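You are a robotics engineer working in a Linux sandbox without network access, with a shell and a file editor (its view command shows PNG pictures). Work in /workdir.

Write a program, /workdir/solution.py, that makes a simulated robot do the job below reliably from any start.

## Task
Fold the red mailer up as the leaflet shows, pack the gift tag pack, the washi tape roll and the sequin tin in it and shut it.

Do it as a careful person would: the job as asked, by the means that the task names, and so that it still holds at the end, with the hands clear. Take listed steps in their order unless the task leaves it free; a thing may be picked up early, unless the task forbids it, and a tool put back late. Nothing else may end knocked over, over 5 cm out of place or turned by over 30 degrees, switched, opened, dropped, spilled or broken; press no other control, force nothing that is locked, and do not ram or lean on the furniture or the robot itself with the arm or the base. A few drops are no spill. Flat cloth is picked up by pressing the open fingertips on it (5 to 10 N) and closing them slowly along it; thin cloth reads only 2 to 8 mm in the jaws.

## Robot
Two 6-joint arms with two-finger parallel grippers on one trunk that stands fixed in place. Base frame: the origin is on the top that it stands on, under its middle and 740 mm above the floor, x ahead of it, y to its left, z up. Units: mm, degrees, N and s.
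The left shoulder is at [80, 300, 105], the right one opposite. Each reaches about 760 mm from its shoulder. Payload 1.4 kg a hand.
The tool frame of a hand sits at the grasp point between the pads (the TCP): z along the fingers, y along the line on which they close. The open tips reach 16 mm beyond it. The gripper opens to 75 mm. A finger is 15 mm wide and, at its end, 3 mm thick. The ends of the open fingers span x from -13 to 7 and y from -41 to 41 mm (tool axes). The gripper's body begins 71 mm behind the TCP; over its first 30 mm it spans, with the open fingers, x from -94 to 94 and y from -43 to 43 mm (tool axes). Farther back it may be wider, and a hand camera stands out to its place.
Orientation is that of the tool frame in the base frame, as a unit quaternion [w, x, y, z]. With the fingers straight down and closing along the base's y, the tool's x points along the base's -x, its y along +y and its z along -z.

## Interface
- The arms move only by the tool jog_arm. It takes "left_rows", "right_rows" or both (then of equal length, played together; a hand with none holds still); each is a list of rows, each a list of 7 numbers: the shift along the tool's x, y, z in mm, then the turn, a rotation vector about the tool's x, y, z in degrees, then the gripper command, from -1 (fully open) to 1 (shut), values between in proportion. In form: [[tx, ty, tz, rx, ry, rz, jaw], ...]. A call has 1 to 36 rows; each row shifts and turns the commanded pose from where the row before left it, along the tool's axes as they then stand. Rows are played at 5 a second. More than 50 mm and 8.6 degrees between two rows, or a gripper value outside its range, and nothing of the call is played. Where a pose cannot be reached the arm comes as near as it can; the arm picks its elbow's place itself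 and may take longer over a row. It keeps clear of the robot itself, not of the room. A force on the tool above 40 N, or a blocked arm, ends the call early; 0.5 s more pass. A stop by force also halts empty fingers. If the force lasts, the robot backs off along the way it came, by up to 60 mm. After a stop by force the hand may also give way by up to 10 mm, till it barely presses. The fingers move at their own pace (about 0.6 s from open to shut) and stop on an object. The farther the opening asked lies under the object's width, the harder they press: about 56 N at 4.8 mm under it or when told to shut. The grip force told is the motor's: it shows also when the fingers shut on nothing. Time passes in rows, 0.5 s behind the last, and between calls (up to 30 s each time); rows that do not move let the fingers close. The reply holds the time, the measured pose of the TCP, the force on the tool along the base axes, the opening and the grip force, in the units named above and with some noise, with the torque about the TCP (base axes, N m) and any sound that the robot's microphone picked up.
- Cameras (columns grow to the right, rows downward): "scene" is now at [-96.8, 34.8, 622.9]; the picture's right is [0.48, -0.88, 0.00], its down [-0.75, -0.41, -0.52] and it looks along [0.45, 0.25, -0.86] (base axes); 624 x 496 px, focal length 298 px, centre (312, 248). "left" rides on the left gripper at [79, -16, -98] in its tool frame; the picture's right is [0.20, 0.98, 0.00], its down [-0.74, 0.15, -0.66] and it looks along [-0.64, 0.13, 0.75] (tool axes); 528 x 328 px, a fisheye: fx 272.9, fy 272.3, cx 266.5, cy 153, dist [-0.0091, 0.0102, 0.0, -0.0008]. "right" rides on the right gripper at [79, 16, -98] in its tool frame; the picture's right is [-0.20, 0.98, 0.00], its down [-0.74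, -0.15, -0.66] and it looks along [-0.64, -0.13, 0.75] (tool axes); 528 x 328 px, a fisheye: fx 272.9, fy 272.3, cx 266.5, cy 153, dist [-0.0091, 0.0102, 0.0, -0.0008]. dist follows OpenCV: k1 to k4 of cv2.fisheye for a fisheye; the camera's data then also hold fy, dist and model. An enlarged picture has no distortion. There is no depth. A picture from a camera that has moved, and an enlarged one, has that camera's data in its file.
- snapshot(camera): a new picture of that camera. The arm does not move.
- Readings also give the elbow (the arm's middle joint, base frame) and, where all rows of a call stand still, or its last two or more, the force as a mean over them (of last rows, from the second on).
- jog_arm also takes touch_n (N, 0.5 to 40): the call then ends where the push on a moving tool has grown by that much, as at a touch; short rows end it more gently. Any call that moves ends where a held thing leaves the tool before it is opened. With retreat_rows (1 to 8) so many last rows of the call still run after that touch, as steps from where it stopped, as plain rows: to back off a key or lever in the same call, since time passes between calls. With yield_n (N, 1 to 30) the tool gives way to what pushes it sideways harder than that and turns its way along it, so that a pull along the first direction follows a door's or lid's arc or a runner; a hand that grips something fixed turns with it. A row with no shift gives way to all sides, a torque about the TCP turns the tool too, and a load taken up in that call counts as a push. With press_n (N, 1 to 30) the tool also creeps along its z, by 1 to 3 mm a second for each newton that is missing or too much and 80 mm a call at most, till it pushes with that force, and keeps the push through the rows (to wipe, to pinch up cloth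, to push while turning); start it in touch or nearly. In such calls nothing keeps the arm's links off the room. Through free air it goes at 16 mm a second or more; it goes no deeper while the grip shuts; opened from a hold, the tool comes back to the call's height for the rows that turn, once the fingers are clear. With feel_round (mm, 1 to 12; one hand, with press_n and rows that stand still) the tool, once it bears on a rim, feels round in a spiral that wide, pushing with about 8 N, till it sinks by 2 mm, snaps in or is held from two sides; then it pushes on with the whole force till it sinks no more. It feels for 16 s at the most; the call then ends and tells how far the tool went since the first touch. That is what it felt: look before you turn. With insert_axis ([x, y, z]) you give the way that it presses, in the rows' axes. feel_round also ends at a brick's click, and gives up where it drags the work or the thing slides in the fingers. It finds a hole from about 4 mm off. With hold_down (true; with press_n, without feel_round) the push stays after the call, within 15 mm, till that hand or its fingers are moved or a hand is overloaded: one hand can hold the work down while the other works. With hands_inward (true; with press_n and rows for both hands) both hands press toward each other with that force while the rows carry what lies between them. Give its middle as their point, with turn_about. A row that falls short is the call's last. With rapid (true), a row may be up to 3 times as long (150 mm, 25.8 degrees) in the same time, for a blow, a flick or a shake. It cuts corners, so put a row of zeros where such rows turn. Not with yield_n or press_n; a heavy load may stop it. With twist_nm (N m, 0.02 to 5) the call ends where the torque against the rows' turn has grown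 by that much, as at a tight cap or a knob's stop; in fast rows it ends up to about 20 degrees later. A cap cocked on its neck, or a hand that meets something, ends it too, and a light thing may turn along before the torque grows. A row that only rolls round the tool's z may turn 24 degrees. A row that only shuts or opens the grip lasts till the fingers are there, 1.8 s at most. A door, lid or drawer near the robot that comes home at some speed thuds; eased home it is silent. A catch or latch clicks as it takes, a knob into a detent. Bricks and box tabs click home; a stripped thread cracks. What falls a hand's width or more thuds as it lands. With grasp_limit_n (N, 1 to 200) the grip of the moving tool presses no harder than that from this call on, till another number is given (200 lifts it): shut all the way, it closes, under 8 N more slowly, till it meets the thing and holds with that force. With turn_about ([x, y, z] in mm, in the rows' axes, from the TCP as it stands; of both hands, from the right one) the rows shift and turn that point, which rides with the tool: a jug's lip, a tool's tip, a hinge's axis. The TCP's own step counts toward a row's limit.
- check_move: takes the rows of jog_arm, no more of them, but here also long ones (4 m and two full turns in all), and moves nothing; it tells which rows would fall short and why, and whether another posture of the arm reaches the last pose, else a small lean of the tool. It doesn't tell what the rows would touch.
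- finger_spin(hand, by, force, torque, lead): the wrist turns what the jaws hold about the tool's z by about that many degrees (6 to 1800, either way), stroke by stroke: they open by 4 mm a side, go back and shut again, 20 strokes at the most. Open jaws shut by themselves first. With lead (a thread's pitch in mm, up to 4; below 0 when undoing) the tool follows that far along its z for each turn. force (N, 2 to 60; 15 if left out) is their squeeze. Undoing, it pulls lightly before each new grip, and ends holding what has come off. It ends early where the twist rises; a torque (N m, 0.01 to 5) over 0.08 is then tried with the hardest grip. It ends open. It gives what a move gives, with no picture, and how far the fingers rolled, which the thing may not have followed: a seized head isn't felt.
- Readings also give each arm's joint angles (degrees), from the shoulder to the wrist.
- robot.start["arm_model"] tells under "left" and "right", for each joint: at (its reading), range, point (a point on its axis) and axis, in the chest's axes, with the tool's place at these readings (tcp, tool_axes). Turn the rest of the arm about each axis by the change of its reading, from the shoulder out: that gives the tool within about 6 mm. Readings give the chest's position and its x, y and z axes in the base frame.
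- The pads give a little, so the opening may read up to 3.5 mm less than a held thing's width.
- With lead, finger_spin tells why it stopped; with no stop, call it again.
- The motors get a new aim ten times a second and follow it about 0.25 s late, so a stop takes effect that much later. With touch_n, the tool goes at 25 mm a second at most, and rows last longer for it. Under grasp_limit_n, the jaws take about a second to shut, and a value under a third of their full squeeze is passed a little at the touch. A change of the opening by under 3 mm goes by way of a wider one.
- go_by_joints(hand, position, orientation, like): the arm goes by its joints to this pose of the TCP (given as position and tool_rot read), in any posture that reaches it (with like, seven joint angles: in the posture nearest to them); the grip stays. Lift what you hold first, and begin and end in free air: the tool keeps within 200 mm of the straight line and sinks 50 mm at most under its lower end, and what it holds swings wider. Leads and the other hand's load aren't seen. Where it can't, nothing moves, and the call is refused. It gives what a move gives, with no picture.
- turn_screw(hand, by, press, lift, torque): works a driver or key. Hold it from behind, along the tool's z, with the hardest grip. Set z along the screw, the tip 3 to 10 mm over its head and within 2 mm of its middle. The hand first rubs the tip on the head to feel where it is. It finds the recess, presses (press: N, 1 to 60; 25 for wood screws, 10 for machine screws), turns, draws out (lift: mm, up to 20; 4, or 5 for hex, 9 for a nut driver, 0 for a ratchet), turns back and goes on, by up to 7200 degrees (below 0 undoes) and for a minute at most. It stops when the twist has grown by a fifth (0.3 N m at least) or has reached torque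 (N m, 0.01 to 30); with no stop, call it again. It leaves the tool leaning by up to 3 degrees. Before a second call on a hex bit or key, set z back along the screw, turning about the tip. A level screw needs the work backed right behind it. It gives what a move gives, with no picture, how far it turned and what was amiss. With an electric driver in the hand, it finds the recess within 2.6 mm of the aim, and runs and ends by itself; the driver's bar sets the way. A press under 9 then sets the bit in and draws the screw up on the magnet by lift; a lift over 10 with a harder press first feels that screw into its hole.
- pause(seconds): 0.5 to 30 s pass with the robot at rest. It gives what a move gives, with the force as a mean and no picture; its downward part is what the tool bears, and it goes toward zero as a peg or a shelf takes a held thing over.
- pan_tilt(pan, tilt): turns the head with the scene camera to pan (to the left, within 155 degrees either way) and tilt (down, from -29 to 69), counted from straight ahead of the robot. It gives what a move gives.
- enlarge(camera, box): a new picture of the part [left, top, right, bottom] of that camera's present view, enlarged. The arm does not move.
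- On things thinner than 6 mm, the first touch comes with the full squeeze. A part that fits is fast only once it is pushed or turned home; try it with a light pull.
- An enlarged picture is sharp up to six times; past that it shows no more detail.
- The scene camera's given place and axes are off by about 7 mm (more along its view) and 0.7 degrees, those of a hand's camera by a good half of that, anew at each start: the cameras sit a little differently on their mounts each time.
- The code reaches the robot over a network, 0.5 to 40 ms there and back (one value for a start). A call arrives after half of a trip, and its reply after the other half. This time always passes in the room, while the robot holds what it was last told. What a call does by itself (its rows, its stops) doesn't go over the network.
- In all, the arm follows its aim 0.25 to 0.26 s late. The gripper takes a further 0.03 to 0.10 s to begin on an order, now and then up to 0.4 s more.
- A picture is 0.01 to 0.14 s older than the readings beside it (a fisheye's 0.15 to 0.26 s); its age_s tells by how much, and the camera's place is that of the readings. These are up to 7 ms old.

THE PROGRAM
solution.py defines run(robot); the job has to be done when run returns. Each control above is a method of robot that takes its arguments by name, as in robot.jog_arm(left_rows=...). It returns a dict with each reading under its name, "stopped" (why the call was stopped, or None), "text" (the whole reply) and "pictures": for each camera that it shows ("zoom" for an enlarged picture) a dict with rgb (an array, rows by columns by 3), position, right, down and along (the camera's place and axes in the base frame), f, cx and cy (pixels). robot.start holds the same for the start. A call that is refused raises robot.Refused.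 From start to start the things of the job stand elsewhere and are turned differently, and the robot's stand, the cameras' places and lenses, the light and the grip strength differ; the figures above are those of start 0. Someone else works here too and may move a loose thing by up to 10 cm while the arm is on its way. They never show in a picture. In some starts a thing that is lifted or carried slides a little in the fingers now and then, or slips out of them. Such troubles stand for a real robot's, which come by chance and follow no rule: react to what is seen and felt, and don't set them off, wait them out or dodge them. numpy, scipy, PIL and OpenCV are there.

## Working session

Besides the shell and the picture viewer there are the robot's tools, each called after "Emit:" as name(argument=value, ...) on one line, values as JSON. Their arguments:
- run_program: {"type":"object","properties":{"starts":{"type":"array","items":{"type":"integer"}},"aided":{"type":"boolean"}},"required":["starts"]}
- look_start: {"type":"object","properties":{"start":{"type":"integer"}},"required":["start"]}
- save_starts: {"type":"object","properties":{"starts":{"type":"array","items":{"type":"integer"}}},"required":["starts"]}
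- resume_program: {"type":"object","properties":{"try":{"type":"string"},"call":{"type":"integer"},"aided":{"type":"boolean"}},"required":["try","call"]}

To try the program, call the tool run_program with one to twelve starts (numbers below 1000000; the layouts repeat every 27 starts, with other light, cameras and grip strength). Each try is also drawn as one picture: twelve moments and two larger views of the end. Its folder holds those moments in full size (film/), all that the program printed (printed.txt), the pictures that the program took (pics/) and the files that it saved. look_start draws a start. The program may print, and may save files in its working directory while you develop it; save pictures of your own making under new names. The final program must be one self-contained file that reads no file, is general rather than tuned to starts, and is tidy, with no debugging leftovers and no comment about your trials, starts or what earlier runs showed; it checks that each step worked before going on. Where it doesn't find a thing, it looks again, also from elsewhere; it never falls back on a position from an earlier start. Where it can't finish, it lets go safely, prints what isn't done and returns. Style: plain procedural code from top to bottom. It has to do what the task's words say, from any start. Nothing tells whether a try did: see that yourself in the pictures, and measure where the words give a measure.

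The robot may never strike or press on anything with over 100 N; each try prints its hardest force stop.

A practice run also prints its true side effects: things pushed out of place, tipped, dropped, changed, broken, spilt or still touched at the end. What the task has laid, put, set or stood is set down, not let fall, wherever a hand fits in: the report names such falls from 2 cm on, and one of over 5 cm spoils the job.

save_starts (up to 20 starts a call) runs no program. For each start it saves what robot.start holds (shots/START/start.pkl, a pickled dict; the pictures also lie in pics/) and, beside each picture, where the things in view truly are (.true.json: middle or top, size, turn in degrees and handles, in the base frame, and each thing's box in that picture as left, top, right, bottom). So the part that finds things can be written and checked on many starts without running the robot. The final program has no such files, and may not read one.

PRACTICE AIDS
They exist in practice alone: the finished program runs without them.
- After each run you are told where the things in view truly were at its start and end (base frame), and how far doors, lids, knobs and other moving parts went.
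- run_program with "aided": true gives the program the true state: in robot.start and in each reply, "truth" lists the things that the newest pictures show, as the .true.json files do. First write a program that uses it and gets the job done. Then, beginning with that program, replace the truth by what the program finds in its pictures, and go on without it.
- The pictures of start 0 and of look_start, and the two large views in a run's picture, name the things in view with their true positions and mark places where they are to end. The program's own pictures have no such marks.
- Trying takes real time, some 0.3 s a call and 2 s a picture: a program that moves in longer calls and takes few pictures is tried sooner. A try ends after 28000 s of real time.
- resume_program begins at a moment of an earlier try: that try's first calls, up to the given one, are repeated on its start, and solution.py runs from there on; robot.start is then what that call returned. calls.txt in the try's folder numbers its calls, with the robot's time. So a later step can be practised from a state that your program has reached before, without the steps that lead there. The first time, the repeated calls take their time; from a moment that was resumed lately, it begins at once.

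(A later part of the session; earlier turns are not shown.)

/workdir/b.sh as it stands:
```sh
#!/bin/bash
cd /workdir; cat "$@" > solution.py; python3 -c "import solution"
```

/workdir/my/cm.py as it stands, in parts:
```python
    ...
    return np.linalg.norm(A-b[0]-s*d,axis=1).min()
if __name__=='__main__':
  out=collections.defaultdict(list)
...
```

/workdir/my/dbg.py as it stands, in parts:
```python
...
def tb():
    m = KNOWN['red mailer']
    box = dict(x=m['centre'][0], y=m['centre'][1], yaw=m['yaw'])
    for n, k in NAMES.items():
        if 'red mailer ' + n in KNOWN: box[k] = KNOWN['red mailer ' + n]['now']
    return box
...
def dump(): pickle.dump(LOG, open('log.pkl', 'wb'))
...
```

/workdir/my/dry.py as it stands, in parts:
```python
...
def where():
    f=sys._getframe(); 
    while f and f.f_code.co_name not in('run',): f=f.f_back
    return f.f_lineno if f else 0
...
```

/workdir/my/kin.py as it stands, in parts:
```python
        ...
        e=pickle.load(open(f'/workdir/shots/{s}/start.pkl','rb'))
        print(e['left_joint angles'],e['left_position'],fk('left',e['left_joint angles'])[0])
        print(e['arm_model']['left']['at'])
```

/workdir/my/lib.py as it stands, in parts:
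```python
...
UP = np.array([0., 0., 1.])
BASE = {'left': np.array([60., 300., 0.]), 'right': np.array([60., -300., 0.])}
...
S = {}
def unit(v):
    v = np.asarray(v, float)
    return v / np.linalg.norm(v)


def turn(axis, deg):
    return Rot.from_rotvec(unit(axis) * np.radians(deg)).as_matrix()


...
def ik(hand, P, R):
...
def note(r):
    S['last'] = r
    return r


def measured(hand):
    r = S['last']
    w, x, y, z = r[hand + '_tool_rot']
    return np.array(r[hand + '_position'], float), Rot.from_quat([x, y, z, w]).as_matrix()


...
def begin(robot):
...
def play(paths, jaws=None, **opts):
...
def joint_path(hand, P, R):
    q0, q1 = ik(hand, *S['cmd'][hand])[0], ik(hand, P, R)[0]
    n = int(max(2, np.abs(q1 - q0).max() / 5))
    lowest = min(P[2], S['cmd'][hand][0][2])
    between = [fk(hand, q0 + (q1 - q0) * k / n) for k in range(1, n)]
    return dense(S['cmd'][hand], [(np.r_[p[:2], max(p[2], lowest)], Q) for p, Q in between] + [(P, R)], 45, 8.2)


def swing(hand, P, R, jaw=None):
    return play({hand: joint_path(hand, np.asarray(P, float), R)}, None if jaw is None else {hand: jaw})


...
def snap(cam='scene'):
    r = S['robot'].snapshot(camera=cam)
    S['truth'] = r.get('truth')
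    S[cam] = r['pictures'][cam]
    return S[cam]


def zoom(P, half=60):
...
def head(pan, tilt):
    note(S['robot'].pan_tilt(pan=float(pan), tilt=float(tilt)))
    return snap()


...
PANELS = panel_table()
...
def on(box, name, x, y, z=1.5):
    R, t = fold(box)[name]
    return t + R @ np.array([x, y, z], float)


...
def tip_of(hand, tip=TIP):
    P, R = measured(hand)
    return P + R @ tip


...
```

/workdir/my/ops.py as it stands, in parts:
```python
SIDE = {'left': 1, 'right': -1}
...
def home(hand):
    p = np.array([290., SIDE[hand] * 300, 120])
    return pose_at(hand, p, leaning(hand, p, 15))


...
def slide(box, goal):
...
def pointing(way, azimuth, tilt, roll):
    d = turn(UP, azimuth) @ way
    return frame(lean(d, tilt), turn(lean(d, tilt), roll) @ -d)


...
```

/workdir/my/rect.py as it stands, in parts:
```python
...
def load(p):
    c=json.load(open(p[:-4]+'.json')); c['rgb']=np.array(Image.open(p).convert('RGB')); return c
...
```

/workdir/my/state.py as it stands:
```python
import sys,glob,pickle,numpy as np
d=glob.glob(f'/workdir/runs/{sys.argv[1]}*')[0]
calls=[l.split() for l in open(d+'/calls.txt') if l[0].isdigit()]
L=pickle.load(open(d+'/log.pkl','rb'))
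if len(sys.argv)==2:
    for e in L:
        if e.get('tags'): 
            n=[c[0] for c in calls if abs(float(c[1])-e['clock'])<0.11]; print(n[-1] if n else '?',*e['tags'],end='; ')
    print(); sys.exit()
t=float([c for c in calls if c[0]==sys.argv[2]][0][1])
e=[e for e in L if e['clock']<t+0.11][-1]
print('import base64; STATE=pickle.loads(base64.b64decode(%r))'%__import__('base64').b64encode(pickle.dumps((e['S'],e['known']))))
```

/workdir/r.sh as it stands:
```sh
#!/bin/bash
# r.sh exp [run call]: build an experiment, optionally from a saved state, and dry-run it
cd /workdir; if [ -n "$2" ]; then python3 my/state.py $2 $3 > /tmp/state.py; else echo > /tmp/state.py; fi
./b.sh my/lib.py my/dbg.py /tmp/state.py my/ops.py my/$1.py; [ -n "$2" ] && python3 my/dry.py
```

View /workdir/my/o.png

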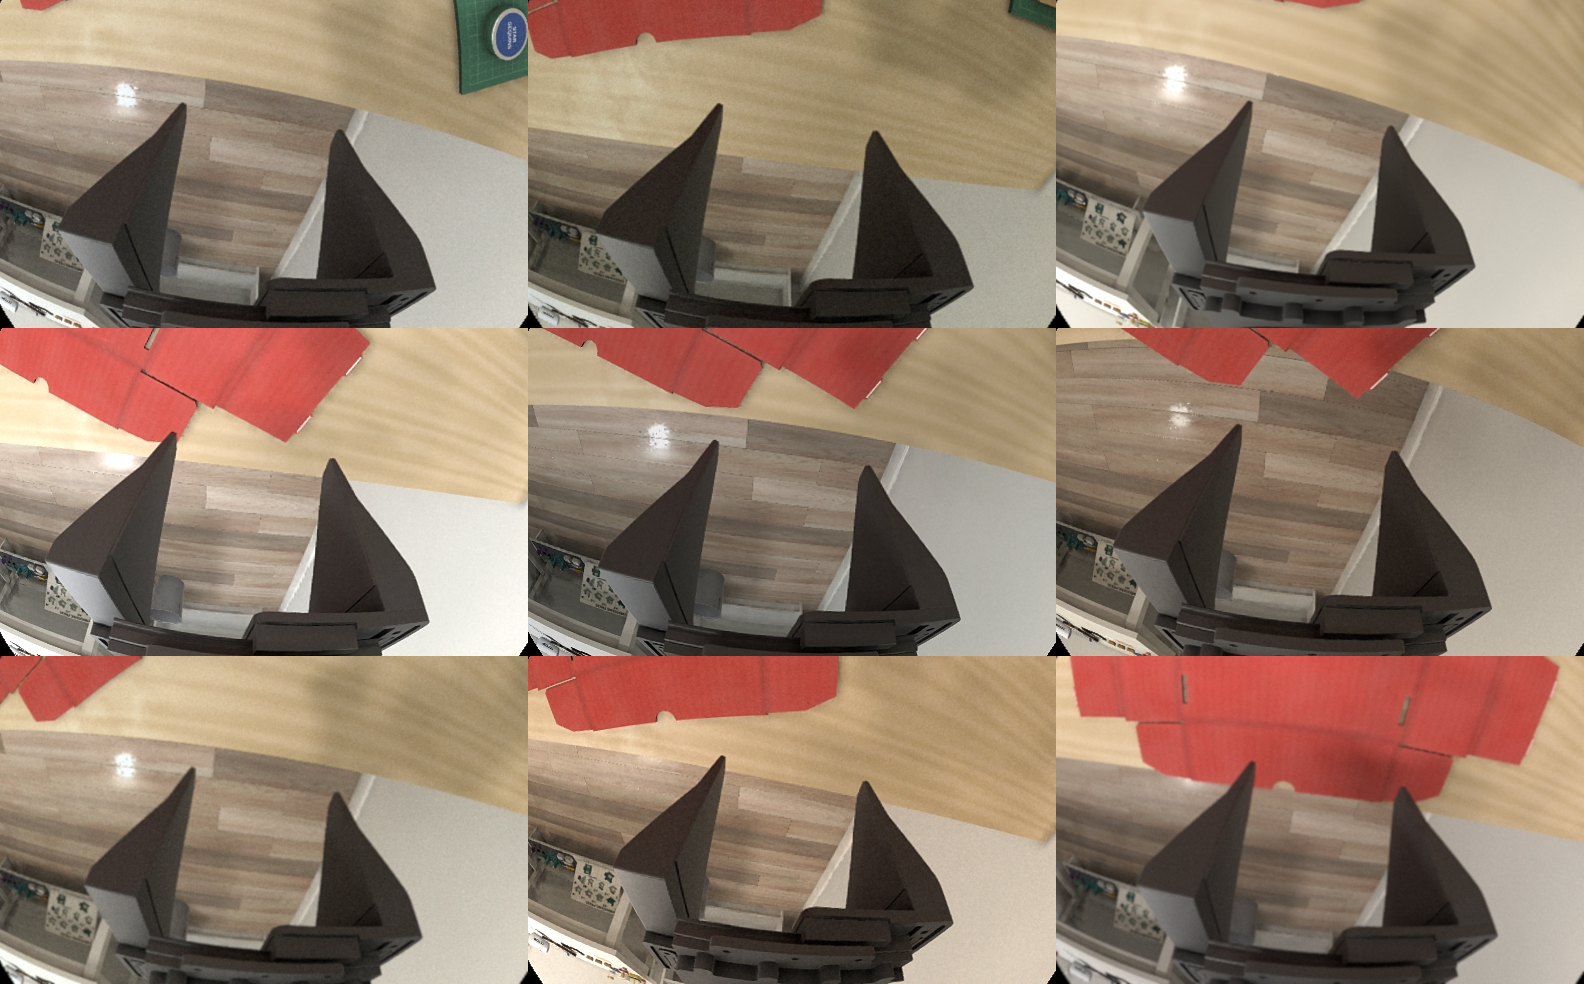

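```bash
cd /workdir && cat > my/c1.py <<'E'
def run(robot):
    begin(robot); S['strict'] = 0; head(15, 62)
    play({h: joint_path(h, *home(h)) for h in BASE}); snap()
    for k in range(3):
        b = tb(); goal = np.array([np.clip(b['x'] + 10, 215, 255), 10])
        if np.hypot(b['x'] - goal[0], b['y'] - goal[1]) < 40: break
        slide(b, goal); snap()
    swing('left', *home('left')); snap(); b = tb()
    data = [('scene', S['scene'], b, None), ('zoom', zoom(on(b, 'floor', 0, 60, 0), 150), b, None)]
    rng = np.random.default_rng(1)
    for hand in BASE:
        n = 0
        while n < 11:
            R = pointing(np.array([1., 0, 0]), rng.uniform(-130, 10) * SIDE[hand], rng.uniform(0, 75), rng.uniform(-110, 110))
            along = R @ [-0.64, 0.13 * SIDE[hand], 0.75]
            if along[2] > -0.4: continue
            aim = on(b, 'floor', rng.uniform(-60, 60), rng.uniform(-30, 80), 0)
            P = aim - rng.uniform(210, 300) * unit(along - 0.25 * R @ [-0.74, 0, -0.66]) - R @ [79, -16 * SIDE[hand], -98]
            if ik(hand, P, R)[1] < 8 or P[2] < 70 or P[0] < 170 or P[1] * SIDE[hand] < -60 or (P - 200 * R[:, 2])[0] < 90 or np.linalg.norm(P[:2] - BASE[hand][:2]) < 230: continue
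            n += 1
            swing(hand, P, R, jaw=-1)
            note(robot.pause(seconds=0.5))
            data.append((hand, snap(hand), b, dict(S['last'], pictures=None)))
            if n % 4 == 1: data.append(('tip ' + hand, zoom(tip_of(hand), 50), b, dict(S['last'], pictures=None)))
        swing(hand, *home(hand))
    pickle.dump(data, open('cal.pkl', 'wb'))
E
./r.sh c1
```

```text
(no output)
```

Emit:
run_program(starts=[0,1,2,3], aided=true)

```text
start 0: the program ran to its end; ended at 117 s after 95 calls; force stops 0; side effects: none; picture: runs/063_start0/film.png
truly, at the start (base frame, mm): red mailer middle [210.0, 154.0, 2.0], turned 111.0 degrees; gift tag pack middle [198.0, 640.0, 14.0], turned 37.0 degrees; red mailer inside top [206.0, 153.0, 3.0], turned 111.0 degrees; washi tape roll middle [248.0, 565.0, 14.0], turned 34.0 degrees; sequin tin middle [299.0, 491.0, 14.0], turned 34.0 degrees; red mailer right front ear middle [252.0, 302.0, 2.0], turned to -0.0 degrees (shut 90.0, open 0.0); red mailer front wall middle [297.0, 188.0, 2.0], turned to 0.0 degrees (shut 90.0, open 0.0); red mailer left front ear middle [340.0, 73.0, 2.0], turned to -0.0 degrees (shut 90.0, open 0.0); red mailer right outer wall middle [163.0, 276.0, 2.0], turned to 0.0 degrees (shut 90.0, open 0.0); red mailer right wall top middle [150.0, 310.0, 2.0], turned to 0.0 degrees (shut 90.0, open 0.0); red mailer right inner wall middle [137.0, 343.0, 2.0], turned to 0.0 degrees (shut 90.0, open 0.0); red mailer left inner wall middle [282.0, -35.0, 2.0], turned to 0.0 degrees (shut 90.0, open 0.0); red mailer left outer wall middle [257.0, 32.0, 2.0], turned to 0.0 degrees (shut 90.0, open 0.0); small kit board middle [248.0, 565.0, 3.0],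 turned 34.0 degrees; red mailer left wall top middle [269.0, -2.0, 2.0], turned to 0.0 degrees (shut 90.0, open 0.0); red mailer right back ear middle [79.0, 235.0, 2.0], turned to 0.0 degrees (shut 90.0, open 0.0)
truly, at the end (base frame, mm): red mailer middle [238.0, 42.0, 2.0], turned 103.0 degrees; red mailer inside top [234.0, 41.0, 3.0], turned 103.0 degrees; washi tape roll middle [248.0, 565.0, 14.0], turned 34.0 degrees; sequin tin middle [299.0, 491.0, 14.0], turned 34.0 degrees; red mailer right inner wall middle [191.0, 238.0, 2.0], turned to 0.0 degrees (shut 90.0, open 0.0); red mailer right front ear middle [300.0, 182.0, 2.0], turned to 0.0 degrees (shut 90.0, open 0.0); red mailer right wall top middle [199.0, 204.0, 2.0], turned to 0.0 degrees (shut 90.0, open 0.0); red mailer left inner wall middle [284.0, -155.0, 2.0], turned to 0.0 degrees (shut 90.0, open 0.0); red mailer right outer wall middle [208.0, 169.0, 2.0], turned to 0.0 degrees (shut 90.0, open 0.0); red mailer left wall top middle [276.0, -121.0, 2.0], turned to 0.1 degrees (shut 90.0, open 0.0); red mailer left outer wall middle [268.0, -86.0, 2.0], turned to 0.0 degrees (shut 90.0, open 0.0); red mailer left back ear middle [175.0, -99.0, 2.0], turned to 0.0 degrees (shut 90.0, open 0.0); red mailer right back ear middle [119.0, 140.0, 2.0], turned to 0.0 degrees (shut 90.0, open 0.0); red mailer front wall middle [329.0, 63.0, 2.0], turned to 0.1 degrees (shut 90.0, open 0.0); red mailer left front ear middle [356.0, -56.0, 2.0], turned to 0.1 degrees (shut 90.0, open 0.0); small kit board middle [248.0, 565.0, 3.0], turned 34.0 degrees
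truly, parts that move: red mailer right front ear turns from 90 (shut) to 0 (open) degrees: -0 at the start, -0 to -0 on the way, 0 at the end; red mailer front wall turns from 90 (shut) to 0 (open) degrees: 0 at the start, 0 to 0.1 on the way, 0.1 at the end; red mailer left front ear turns from 90 (shut) to 0 (open) degrees: -0 at the start, -0 to 0.1 on the way, 0.1 at the end; red mailer right outer wall turns from 90 (shut) to 0 (open) degrees: 0 at the start, 0 to 0 on the way, 0 at the end; red mailer right wall top turns from 90 (shut) to 0 (open) degrees: 0 at the start, 0 to 0 on the way, 0 at the end; red mailer right inner wall turns from 90 (shut) to 0 (open) degrees: 0 at the start, 0 to 0 on the way, 0 at the end; red mailer left inner wall turns from 90 (shut) to 0 (open) degrees: 0 at the start, 0 to 0 on the way, 0 at the end; red mailer left outer wall turns from 90 (shut) to 0 (open) degrees: 0 at the start, 0 to 0.2 on the way, 0 at the end
touch l -34,11,6 F 1,0,7 (210,154,111) 
slid l -139,42,9 F 4,-1,-0 (226,83,106) 
touch l -36,6,6 F -1,0,8 (226,83,106) 
slid l -89,12,8 F 3,1,2 (238,42,103)

start 1: the program ran to its end; ended at 127 s after 95 calls; force stops 0; side effects: none; picture: runs/063_start1/film.png
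truly, at the start (base frame, mm): red mailer middle [278.0, 143.0, 2.0], turned 99.0 degrees; gift tag pack middle [236.0, 537.0, 14.0], turned -76.0 degrees; red mailer inside top [274.0, 142.0, 3.0], turned 99.0 degrees; washi tape roll middle [147.0, 520.0, 14.0], turned -79.0 degrees; sequin tin middle [59.0, 502.0, 14.0], turned -79.0 degrees; red mailer right front ear middle [350.0, 279.0, 2.0], turned to -0.0 degrees (shut 90.0, open 0.0); red mailer front wall middle [371.0, 158.0, 2.0], turned to 0.0 degrees (shut 90.0, open 0.0); red mailer right outer wall middle [257.0, 272.0, 2.0], turned to 0.0 degrees (shut 90.0, open 0.0); red mailer right wall top middle [251.0, 308.0, 2.0], turned to 0.0 degrees (shut 90.0, open 0.0); red mailer right inner wall middle [246.0, 343.0, 2.0], turned to 0.0 degrees (shut 90.0, open 0.0); red mailer right back ear middle [167.0, 249.0, 2.0], turned to 0.0 degrees (shut 90.0, open 0.0); red mailer left inner wall middle [311.0, -56.0, 2.0], turned to 0.0 degrees (shut 90.0, open 0.0); red mailer left front ear middle [389.0, 37.0, 2.0], turned to -0.0 degrees (shut 90.0, open 0.0); red mailer back wall middle [185.0, 128.0, 2.0], turned to -0.0 degrees (shut 90.0, open 0.0); red mailer left wall top middle [305.0, -22.0, 2.0], turned to 0.0 degrees (shut 90.0, open 0.0); red mailer left outer wall middle [299.0, 14.0, 2.0], turned to 0.0 degrees (shut 90.0, open 0.0)
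truly, at the end (base frame, mm): red mailer middle [270.0, 39.0, 2.0], turned 92.0 degrees; gift tag pack middle [236.0, 537.0, 14.0], turned -76.0 degrees; red mailer inside top [266.0, 38.0, 3.0], turned 92.0 degrees; sequin tin middle [59.0, 502.0, 14.0], turned -79.0 degrees; red mailer right inner wall middle [263.0, 241.0, 2.0], turned to 0.0 degrees (shut 90.0, open 0.0); red mailer right wall top middle [265.0, 205.0, 2.0], turned to 0.0 degrees (shut 90.0, open 0.0); red mailer right outer wall middle [266.0, 170.0, 2.0], turned to 0.0 degrees (shut 90.0, open 0.0); red mailer left inner wall middle [277.0, -163.0, 2.0], turned to 0.0 degrees (shut 90.0, open 0.0); red mailer right front ear middle [359.0, 164.0, 2.0], turned to 0.0 degrees (shut 90.0, open 0.0); red mailer left wall top middle [276.0, -128.0, 2.0], turned to 0.0 degrees (shut 90.0, open 0.0); red mailer right back ear middle [174.0, 158.0, 2.0], turned to 0.0 degrees (shut 90.0, open 0.0); red mailer left outer wall middle [275.0, -92.0, 2.0], turned to 0.0 degrees (shut 90.0, open 0.0); red mailer left front ear middle [367.0, -81.0, 2.0], turned to 0.0 degrees (shut 90.0, open 0.0); red mailer left back ear middle [182.0, -87.0, 2.0], turned to 0.0 degrees (shut 90.0, open 0.0); small kit board middle [147.0, 520.0, 3.0], turned -79.0 degrees; red mailer right lid wing middle [79.0, 143.0, 2.0], turned to 0.0 degrees (shut 90.0, open 0.0)
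truly, parts that move: red mailer right front ear turns from 90 (shut) to 0 (open) degrees: -0 at the start, -0 to -0 on the way, 0 at the end; red mailer front wall turns from 90 (shut) to 0 (open) degrees: 0 at the start, 0 to 0.1 on the way, 0.1 at the end; red mailer right outer wall turns from 90 (shut) to 0 (open) degrees: 0 at the start, 0 to 0 on the way, 0 at the end; red mailer right wall top turns from 90 (shut) to 0 (open) degrees: 0 at the start, 0 to 0 on the way, 0 at the end; red mailer right inner wall turns from 90 (shut) to 0 (open) degrees: 0 at the start, 0 to 0 on the way, 0 at the end; red mailer right back ear turns from 90 (shut) to 0 (open) degrees: 0 at the start, 0 to 0 on the way, 0 at the end; red mailer left inner wall turns from 90 (shut) to 0 (open) degrees: 0 at the start, 0 to 0 on the way, 0 at the end; red mailer left front ear turns from 90 (shut) to 0 (open) degrees: -0 at the start, -0 to -0 on the way, 0 at the end
touch l -33,14,5 F 0,0,5 (278,143,99) 
slid l -131,48,8 F 3,1,1 (277,77,95) 
touch l -32,14,5 F 1,3,5 (277,77,95) 
slid l -78,32,7 F 3,-0,1 (270,39,92)

start 2: the program ran to its end; ended at 130 s after 95 calls; force stops 0; side effects: none; picture: runs/063_start2/film.png
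truly, at the start (base frame, mm): red mailer middle [231.0, 154.0, 2.0], turned 89.0 degrees; gift tag pack middle [265.0, 661.0, 14.0], turned -44.0 degrees; red mailer inside top [227.0, 154.0, 3.0], turned 89.0 degrees; washi tape roll middle [199.0, 600.0, 14.0], turned -47.0 degrees; sequin tin middle [133.0, 538.0, 14.0], turned -47.0 degrees; red mailer right front ear middle [325.0, 275.0, 2.0], turned to -0.0 degrees (shut 90.0, open 0.0); red mailer front wall middle [325.0, 153.0, 2.0], turned to 0.0 degrees (shut 90.0, open 0.0); red mailer right outer wall middle [233.0, 285.0, 2.0], turned to 0.0 degrees (shut 90.0, open 0.0); red mailer right wall top middle [233.0, 320.0, 2.0], turned to 0.0 degrees (shut 90.0, open 0.0); red mailer right inner wall middle [234.0, 356.0, 2.0], turned to 0.0 degrees (shut 90.0, open 0.0); red mailer right back ear middle [140.0, 277.0, 2.0], turned to 0.0 degrees (shut 90.0, open 0.0); red mailer left front ear middle [323.0, 30.0, 2.0], turned to -0.0 degrees (shut 90.0, open 0.0); red mailer back wall middle [137.0, 155.0, 2.0], turned to -0.0 degrees (shut 90.0, open 0.0); red mailer left inner wall middle [229.0, -49.0, 2.0], turned to 0.0 degrees (shut 90.0, open 0.0); red mailer left outer wall middle [230.0, 23.0, 2.0], turned to 0.0 degrees (shut 90.0, open 0.0); red mailer left wall top middle [230.0, -13.0, 2.0], turned to 0.0 degrees (shut 90.0, open 0.0)
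truly, at the end (base frame, mm): red mailer middle [260.0, 21.0, 2.0], turned 81.0 degrees; gift tag pack middle [265.0, 661.0, 14.0], turned -44.0 degrees; red mailer inside top [256.0, 22.0, 3.0], turned 81.0 degrees; washi tape roll middle [199.0, 600.0, 14.0], turned -47.0 degrees; sequin tin middle [133.0, 538.0, 14.0], turned -47.0 degrees; red mailer right inner wall middle [293.0, 221.0, 2.0], turned to 0.0 degrees (shut 90.0, open 0.0); red mailer right wall top middle [287.0, 186.0, 2.0], turned to -0.0 degrees (shut 90.0, open 0.0); red mailer left inner wall middle [227.0, -178.0, 2.0], turned to 0.0 degrees (shut 90.0, open 0.0); red mailer right outer wall middle [281.0, 151.0, 2.0], turned to -0.0 degrees (shut 90.0, open 0.0); red mailer left wall top middle [233.0, -143.0, 2.0], turned to 0.1 degrees (shut 90.0, open 0.0); red mailer right back ear middle [188.0, 157.0, 2.0], turned to 0.2 degrees (shut 90.0, open 0.0); red mailer right front ear middle [371.0, 127.0, 2.0], turned to 0.0 degrees (shut 90.0, open 0.0); red mailer left front ear middle [332.0, -114.0, 2.0], turned to 0.0 degrees (shut 90.0, open 0.0); red mailer left outer wall middle [239.0, -108.0, 2.0], turned to 0.0 degrees (shut 90.0, open 0.0); red mailer right lid wing middle [93.0, 162.0, 2.0], turned to 0.0 degrees (shut 90.0, open 0.0); red mailer left back ear middle [149.0, -84.0, 2.0], turned to 0.0 degrees (shut 90.0, open 0.0)
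truly, parts that move: red mailer right front ear turns from 90 (shut) to 0 (open) degrees: -0 at the start, -0 to -0 on the way, 0 at the end; red mailer front wall turns from 90 (shut) to 0 (open) degrees: 0 at the start, 0 to 0.1 on the way, 0.1 at the end; red mailer right outer wall turns from 90 (shut) to 0 (open) degrees: 0 at the start, 0 to 0 on the way, -0 at the end; red mailer right wall top turns from 90 (shut) to 0 (open) degrees: 0 at the start, 0 to 0 on the way, -0 at the end; red mailer right inner wall turns from 90 (shut) to 0 (open) degrees: 0 at the start, 0 to 0 on the way, 0 at the end; red mailer right back ear turns from 90 (shut) to 0 (open) degrees: 0 at the start, 0 to 0.2 on the way, 0.2 at the end; red mailer left front ear turns from 90 (shut) to 0 (open) degrees: -0 at the start, -0 to -0 on the way, 0 at the end; red mailer back wall turns from 90 (shut) to 0 (open) degrees: -0 at the start, -0 to -0 on the way, 0 at the end
touch l -36,-4,5 F -0,-2,6 (231,154,89) 
slid l -134,-16,8 F 3,1,1 (249,72,84) 
touch l -36,-9,5 F 0,0,10 (249,72,84) 
slid l -66,-15,7 F 4,2,2 (260,22,81)

start 3: the program ran to its end; ended at 134 s after 95 calls; force stops 0; side effects: none; picture: runs/063_start3/film.png
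truly, at the start (base frame, mm): red mailer middle [182.0, 140.0, 2.0], turned 92.0 degrees; gift tag pack middle [15.0, 564.0, 14.0], turned 92.0 degrees; red mailer inside top [178.0, 140.0, 3.0], turned 92.0 degrees; washi tape roll middle [105.0, 562.0, 14.0], turned 89.0 degrees; sequin tin middle [195.0, 560.0, 14.0], turned 89.0 degrees; red mailer right front ear middle [270.0, 266.0, 2.0], turned to -0.0 degrees (shut 90.0, open 0.0); red mailer front wall middle [275.0, 144.0, 2.0], turned to 0.0 degrees (shut 90.0, open 0.0); red mailer right outer wall middle [177.0, 271.0, 2.0], turned to 0.0 degrees (shut 90.0, open 0.0); red mailer right wall top middle [176.0, 307.0, 2.0], turned to 0.0 degrees (shut 90.0, open 0.0); red mailer right inner wall middle [175.0, 342.0, 2.0], turned to 0.0 degrees (shut 90.0, open 0.0); red mailer left front ear middle [279.0, 21.0, 2.0], turned to -0.0 degrees (shut 90.0, open 0.0); red mailer right back ear middle [85.0, 260.0, 2.0], turned to 0.0 degrees (shut 90.0, open 0.0); red mailer left inner wall middle [189.0, -62.0, 2.0], turned to 0.0 degrees (shut 90.0, open 0.0); red mailer left wall top middle [187.0, -26.0, 2.0], turned to 0.0 degrees (shut 90.0, open 0.0); red mailer back wall middle [88.0, 137.0, 2.0], turned to -0.0 degrees (shut 90.0, open 0.0); red mailer left outer wall middle [186.0, 9.0, 2.0], turned to 0.0 degrees (shut 90.0, open 0.0)
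truly, at the end (base frame, mm): red mailer middle [224.0, 29.0, 2.0], turned 83.0 degrees; gift tag pack middle [15.0, 564.0, 14.0], turned 92.0 degrees; red mailer inside top [220.0, 29.0, 3.0], turned 83.0 degrees; red mailer right inner wall middle [248.0, 230.0, 2.0], turned to 0.0 degrees (shut 90.0, open 0.0); red mailer right wall top middle [244.0, 195.0, 2.0], turned to 0.0 degrees (shut 90.0, open 0.0); red mailer right outer wall middle [240.0, 159.0, 2.0], turned to 0.0 degrees (shut 90.0, open 0.0); red mailer left inner wall middle [200.0, -172.0, 2.0], turned to 0.0 degrees (shut 90.0, open 0.0); red mailer right front ear middle [331.0, 140.0, 2.0], turned to 0.2 degrees (shut 90.0, open 0.0); red mailer left wall top middle [204.0, -137.0, 2.0], turned to 0.0 degrees (shut 90.0, open 0.0); red mailer left front ear middle [302.0, -104.0, 2.0], turned to 0.0 degrees (shut 90.0, open 0.0); red mailer right back ear middle [146.0, 161.0, 2.0], turned to 0.0 degrees (shut 90.0, open 0.0); red mailer left outer wall middle [209.0, -101.0, 2.0], turned to 0.0 degrees (shut 90.0, open 0.0); red mailer right lid wing middle [51.0, 161.0, 2.0], turned to 0.1 degrees (shut 90.0, open 0.0); red mailer left back ear middle [118.0, -82.0, 2.0], turned to 0.0 degrees (shut 90.0, open 0.0); red mailer front wall middle [317.0, 18.0, 2.0], turned to 0.1 degrees (shut 90.0, open 0.0); red mailer back wall middle [131.0, 40.0, 2.0], turned to -0.0 degrees (shut 90.0, open 0.0)
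truly, parts that move: red mailer right front ear turns from 90 (shut) to 0 (open) degrees: -0 at the start, -0 to 0.2 on the way, 0.2 at the end; red mailer front wall turns from 90 (shut) to 0 (open) degrees: 0 at the start, 0 to 0.1 on the way, 0.1 at the end; red mailer right outer wall turns from 90 (shut) to 0 (open) degrees: 0 at the start, 0 to 0 on the way, 0 at the end; red mailer right wall top turns from 90 (shut) to 0 (open) degrees: 0 at the start, 0 to 0 on the way, 0 at the end; red mailer right inner wall turns from 90 (shut) to 0 (open) degrees: 0 at the start, 0 to 0 on the way, 0 at the end; red mailer left front ear turns from 90 (shut) to 0 (open) degrees: -0 at the start, -0 to -0 on the way, 0 at the end; red mailer right back ear turns from 90 (shut) to 0 (open) degrees: 0 at the start, 0 to 0 on the way, 0 at the end; red mailer left inner wall turns from 90 (shut) to 0 (open) degrees: 0 at the start, 0 to 0 on the way, 0 at the end
touch l -34,-7,8 F -0,-1,9 (182,140,92) 
slid l -112,-30,11 F 4,2,0 (213,60,85) 
touch l -34,-9,8 F -1,1,9 (213,60,85) 
slid l -68,-20,11 F 2,2,2 (224,29,83)
```

```bash
cd /workdir && cat > my/cal.py <<'E'
import sys;sys.path.insert(0,'/workdir/my')
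from lib import *
from scipy.ndimage import map_coordinates
from scipy.optimize import least_squares
def proj(c,P,Rc=None,tc=None):
    Rc=np.column_stack([c['right'],c['down'],c['along']]) if Rc is None else Rc
    d=(P-(c['position'] if tc is None else tc))@Rc
    if c.get('model')=='fisheye':
        r=np.hypot(d[:,0],d[:,1]); th=np.arctan2(r,d[:,2]); k=c['dist']; s=th*(1+k[0]*th**2+k[1]*th**4+k[2]*th**6+k[3]*th**8)/r
        return np.stack([c['cx']+c['f']*d[:,0]*s,c['cy']+c['fy']*d[:,1]*s],1)
    return np.stack([c['cx']+c['f']*d[:,0]/d[:,2],c['cy']+c['f']*d[:,1]/d[:,2]],1)
def outline():
    pts=[];nr=[]
    polys=[v[3][:,:2].astype('f4') for v in PANELS.values()]
    for V in polys:
        m=V.mean(0)
        for a,b in zip(V,np.roll(V,-1,0)):
            L=np.linalg.norm(b-a); n=np.array([(b-a)[1],-(b-a)[0]])/L; n*=np.sign(n@(a-m))
            for t in np.arange(4,L-3,5):
                p=a+(b-a)*t/L
                if all(cv2.pointPolygonTest(W,tuple(map(float,p+n*k)),False)<0 for W in polys for k in(3,9)): pts.append([*p,3]); nr.append([*n,0])
    return np.array(pts),np.array(nr)
OUT,NRM=outline()
def edges(c,uv,n,reach):
    im=c['rgb'].astype(float); red=(im[...,0]-im[...,1])/(im[...,0]+im[...,1]+10); lum=im[...,0]
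    s=np.arange(-reach-3,reach+3.1,0.5); q=uv[:,None]+s[None,:,None]*n[:,None]
    g=lambda f:map_coordinates(f,[q[...,1],q[...,0]],order=1,cval=np.nan)
    a=g(red); l=g(lum)
    step=np.nan_to_num(a[:,:-8]-a[:,8:],nan=-1)*(a[:,:-8]>0.3)*(a[:,8:]<0.22)*(l[:,8:]>95); ss=s[4:-4]
    k=np.argmax(step-0.002*abs(ss),1); ok=step[np.arange(len(k)),k]>0.15
    G=g(im[...,1]); out=np.zeros(len(k))
    for i in np.where(ok)[0]:
        w=G[i,max(k[i]-2,0):k[i]+11]; d=np.clip(np.diff(w),0,None)**2; sm=s[max(k[i]-2,0):k[i]+11]
        out[i]=((sm[1:]+sm[:-1])/2*d).sum()/max(d.sum(),1e-9)
    return ok&np.isfinite(out),out
def fitcam(c,box,reaches=(25,25,14,8,4,3)):
    B=turn(UP,box['yaw']); C=np.array([box['x'],box['y'],0]); P=OUT@B.T+C; N=NRM@B.T
    R0=np.column_stack([c['right'],c['down'],c['along']]); t0=c['position']; x=np.zeros(6)
    pose=lambda x:(Rot.from_rotvec(x[3:],degrees=True).as_matrix()@R0,t0+x[:3])
    for reach in reaches:
        uv=proj(c,P,*pose(x)); T=proj(c,P+np.cross(UP,N),*pose(x))-uv; n=np.stack([T[:,1],-T[:,0]],1); n/=np.linalg.norm(n,axis=1)[:,None]
        n*=np.sign(((proj(c,P+N,*pose(x))-uv)*n).sum(1))[:,None]
        ok,d=edges(c,uv,n,reach); tg=(uv+d[:,None]*n)[ok]
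        f=lambda x:np.r_[((proj(c,P[ok],*pose(x))-tg)*n[ok]).sum(1),x[:3]/(60 if reach<20 else 8),x[3:]/10]
        r=least_squares(f,x,loss='cauchy',f_scale=max(0.7,reach/6)); x=r.x
    res=f(x)[:-6]; cov=np.linalg.inv(r.jac.T@r.jac)
    return pose(x),ok.sum(),np.median(abs(res)),np.sqrt(np.diag(cov)),(proj(c,P,*pose(x)),ok,res)
if __name__=='__main__':
    out={}; ims=[]; RES=np.zeros((len(OUT),0))
    for s in range(4):
        D=pickle.load(open(f'/workdir/runs/063_start{s}/cal.pkl','rb')); out[s]=[]
        for kind,c,b,r in D:
            if kind.startswith('tip'): continue
            (R,t),n,e,sd,(uv,ok,res)=fitcam(c,b)
            R0=np.column_stack([c['right'],c['down'],c['along']]); dR=R@R0.T
            if r is not None:
                P=np.array(r[kind+'_position']); tipd=t+dR@(P-c['position'])-P
                w,x,y,z=r[kind+'_tool_rot']; Rt=Rot.from_quat([x,y,z,w]).as_matrix()
                out[s].append((kind,P,Rt,tipd,dR,n,e,sd,r[kind+'_joint angles']))
                if s<2: print(s,kind[0],n,'%.2f'%e,'q',np.round(ik(kind,P,Rt)[0]),'dP',tipd,'dR',Rot.from_matrix(dR).as_rotvec(degrees=True),'sd',sd[:3].max().round(1))
            else: print(s,kind,n,'%.2f'%e,t-c['position'],Rot.from_matrix(dR).as_rotvec(degrees=True),sd)
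            if s==1:
                im=cv2.resize(c['rgb'],(528,328)); k=np.array([528,328])/c['rgb'].shape[1::-1]
                for p,o in zip(uv*k,ok):
                    if abs(p).max()<2000: cv2.circle(im,tuple(int(v) for v in p),1,(0,255,0) if o else (0,0,255),-1)
                ims.append(im)
    pickle.dump(out,open('/tmp/cal.pkl','wb'))
    from PIL import Image
    Image.fromarray(np.vstack([np.hstack(ims[i:i+3]) for i in (0,3,6)])).save('/workdir/my/o.png')
E
python3 my/cal.py
```

```text
0 scene 295 0.21 [ 1.1  4.8 -6.4] [0.1 0.5 0.2] [2.5 2.6 1.8 0.2 0.2 0.1]
0 zoom 284 0.31 [ 2.   5.7 -8.1] [0.1 0.5 0.2] [1.4 1.4 1.  0.1 0.1 0.1]
0 l 137 0.27 q [-58.   3.  99.  68.  -2. -13.] dP [ 4.4  0.4 -6.9] dR [ 0.1  0.3 -0.5] sd 1.9
0 l 113 0.13 q [-66.   0. 102.  68.  10.  21.] dP [ 2.6 -1.6 -6.1] dR [ 0.3  0.6 -0.3] sd 3.3
0 l 163 0.22 q [-69.  -0. 110.  70.  -0.  54.] dP [ 0.8 -6.  -6.9] dR [ 0.6  0.2 -0.2] sd 0.8
0 l 106 0.12 q [-66.  14.  93.  70.   3.  21.] dP [ 1.2 -1.7 -7.3] dR [ 0.1  0.6 -0.7] sd 2.2
0 l 123 0.13 q [-64.  11.  97.  62.   6. -51.] dP [ 3.7  3.2 -8. ] dR [ 0.2  0.5 -0.8] sd 1.1
0 l 142 0.17 q [-48.   5. 100.  69. -14.  19.] dP [ 2.4 -3.  -6.5] dR [ 0.1  0.3 -0.7] sd 2.3
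0 l 134 0.14 q [-67.  13.  96.  66.   7.  -3.] dP [ 4.4  0.4 -6.7] dR [ 0.3  0.7 -0.3] sd 1.9
0 l 173 0.23 q [-54.  -8. 114.  66. -14.  70.] dP [-1.  -7.5 -4.8] dR [ 0.6  0.1 -0.7] sd 0.9
0 l 121 0.19 q [-22.  -0. 122.  56. -37.   8.] dP [ 2.8 -5.4 -4.3] dR [ 0.  -0.4 -0.5] sd 1.1
0 l 150 0.26 q [-47.  -1. 100.  79. -13.   8.] dP [ 3.2 -3.2 -6.5] dR [ 0.1  0.1 -0.3] sd 1.8
0 l 149 0.20 q [-59.  -7. 112.  58.   4. -63.] dP [ 4.3  3.4 -7.8] dR [ 0.1  0.3 -0.6] sd 1.1
0 r 162 0.23 q [  61.   10.   93.   75.    1. -106.] dP [6.2 4.5 5.6] dR [-1.2 -1.9  2.4] sd 1.4
0 r 143 0.13 q [ 70.  10.  92.  75.  -3. -29.] dP [2.8 2.2 4.5] dR [-1.1 -2.4  2.3] sd 1.4
0 r 136 0.12 q [55. 20. 86. 70.  1.  6.] dP [-1.2  0.8  2.7] dR [-1.3 -2.7  2.6] sd 1.3
0 r 159 0.19 q [ 31. -20. 132.  44.  36.  14.] dP [-0.1  0.3 -1.1] dR [-1.6 -3.2  1.1] sd 0.9
0 r 146 0.16 q [ 58.   1. 105.  61.  13. -44.] dP [ 2.5 -0.9  3.6] dR [-1.1 -3.1  1.6] sd 1.7
0 r 161 0.22 q [ 80. -13. 130.  33. -21. -70.] dP [2.3 0.5 6.7] dR [-2.  -3.1  1.2] sd 0.7
0 r 162 0.21 q [ 79.  -4. 115.  53. -11. -55.] dP [2.1 2.6 6.3] dR [-1.4 -3.   2.2] sd 0.7
0 r 104 0.16 q [ 21.  -9. 163. -20.  61.  61.] dP [-1.5  2.6  0.1] dR [-1.4 -3.3 -0.6] sd 1.4
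0 r 159 0.18 q [ 46.  -9. 111.  62.  20. -41.] dP [ 1.2 -1.3  3. ] dR [-1.4 -3.1  1.4] sd 1.6
0 r 170 0.22 q [ 57.  -8. 113.  61.  16. -66.] dP [5.2 0.2 3.7] dR [-1.  -3.   1.7] sd 0.7
0 r 147 0.15 q [ 41.  15.  93.  70.  21. -24.] dP [-0.2 -0.2  2.9] dR [-1.2 -2.9  2.4] sd 1.1
1 scene 282 0.20 [ 13.    8.1 -17.9] [ 0.2  0.1 -0.4] [2.7 3.  2.1 0.2 0.3 0.1]
1 zoom 281 0.28 [ 14.    8.4 -18.7] [ 0.3  0.1 -0.4] [1.5 1.7 1.1 0.1 0.1 0.1]
1 l 157 0.18 q [-69.  -6. 114.  65.  21. -88.] dP [ 9.1 -3.5 -4.7] dR [ 0.6 -2.2 -0.6] sd 1.3
1 l 148 0.13 q [-55.   6.  95.  69.  -2. -10.] dP [ 3.1 -6.6 -7.9] dR [ 1.3 -2.7 -0.8] sd 1.5
1 l 160 0.20 q [-60. -21. 123.  60.   3.  62.] dP [-0.2 -8.3 -2.9] dR [ 1.5 -2.9  0. ] sd 0.7
1 l 133 0.13 q [-62.   3.  99.  67.   8.  25.] dP [ 0.7 -6.5 -4. ] dR [ 1.3 -2.7 -0.2] sd 2.4
1 l 159 0.19 q [-62.   1. 108.  71.  -0.  61.] dP [-0.2 -7.6 -5.4] dR [ 1.3 -3.1 -0.8] sd 0.7
1 l 168 0.20 q [-58.  -0. 106.  71.   9. -66.] dP [ 7.  -3.8 -7.1] dR [ 0.9 -2.  -1. ] sd 1.1
1 l 125 0.13 q [-62.  17.  89.  71.   3.  23.] dP [ 2.2 -5.9 -5.8] dR [ 1.3 -2.7 -0.5] sd 2.0
1 l 133 0.16 q [-60.  13.  93.  63.   5. -49.] dP [ 5.9 -4.3 -8. ] dR [ 1.  -2.2 -0.8] sd 1.1
1 l 132 0.26 q [-44.  10.  95.  71. -14.  22.] dP [ 3.5 -6.6 -8.1] dR [ 1.4 -2.2 -1.5] sd 2.0
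1 l 143 0.21 q [-54.  -9. 119.  55.  -3. -74.] dP [ 8.1 -3.1 -8.4] dR [ 1.1 -2.2 -0.4] sd 1.3
1 l 127 0.25 q [-63.  15.  93.  66.   6.  -1.] dP [ 5.  -5.3 -6.1] dR [ 0.9 -2.2 -0.9] sd 1.5
1 r 109 0.14 q [ 76.  13. 106.  39. -25. -18.] dP [-7.8 21.8  9.4] dR [ 2.  -3.4  1.7] sd 1.9
1 r 140 0.20 q [ 56.   4. 102.  66.  13. -42.] dP [-4.3 24.6  3.8] dR [ 2.3 -4.9  2.3] sd 1.5
1 r 120 0.16 q [61. 26. 80. 67.  3. 25.] dP [ 1.7 18.4 -0.5] dR [ 2.6 -4.3  2.4] sd 1.3
1 r 101 0.14 q [ 74.  27.  84.  60. -22. -38.] dP [-8.8 23.2  4.9] dR [ 2.2 -3.   2.2] sd 2.6
1 r 162 0.21 q [66. 26. 76. 76.  4. 41.] dP [-0.6 17.8 -3.5] dR [ 2.9 -4.   3. ] sd 0.9
1 r 134 0.15 q [ 66.  14.  88.  75.  -3. -32.] dP [-7.2 26.   1.5] dR [ 2.5 -3.8  2.5] sd 1.5
1 r 125 0.14 q [51. 22. 84. 70.  2.  3.] dP [ 1.  19.7  0.1] dR [ 1.8 -4.7  2.8] sd 1.2
1 r 161 0.17 q [ 27. -14. 128.  44.  38.   9.] dP [ 6.1 11.3  0.7] dR [ 0.8 -6.4  1.6] sd 1.2
1 r 138 0.15 q [ 53.   6. 100.  61.  14. -48.] dP [-2.1 22.1  5.9] dR [ 2.2 -4.8  2. ] sd 1.8
1 r 151 0.26 q [ 70. -13. 130.  29. -16. -79.] dP [-12.5  21.7  13.3] dR [ 1.7 -3.8  1.4] sd 0.9
1 r 160 0.16 q [ 66. -13. 123.  43. -12.  60.] dP [-1.6 15.7  9. ] dR [ 2.1 -4.3  1.9] sd 1.0
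2 scene 286 0.22 [  2.3 -11.5 -12.5] [-0.3  0.4  0.3] [2.8 3.2 2.1 0.3 0.3 0.1]
2 zoom 285 0.33 [  2.6 -11.8 -14.2] [-0.2  0.4  0.3] [1.5 1.7 1.1 0.1 0.1 0.1]
3 scene 289 0.19 [ 9.   8.9 -5.4] [-0.4 -0.5 -0.6] [3.2 3.6 2.1 0.3 0.3 0.1]
3 zoom 288 0.32 [ 8.5  9.  -7.6] [-0.3 -0.7 -0.6] [1.8 1.9 1.2 0.2 0.2 0.1]
```

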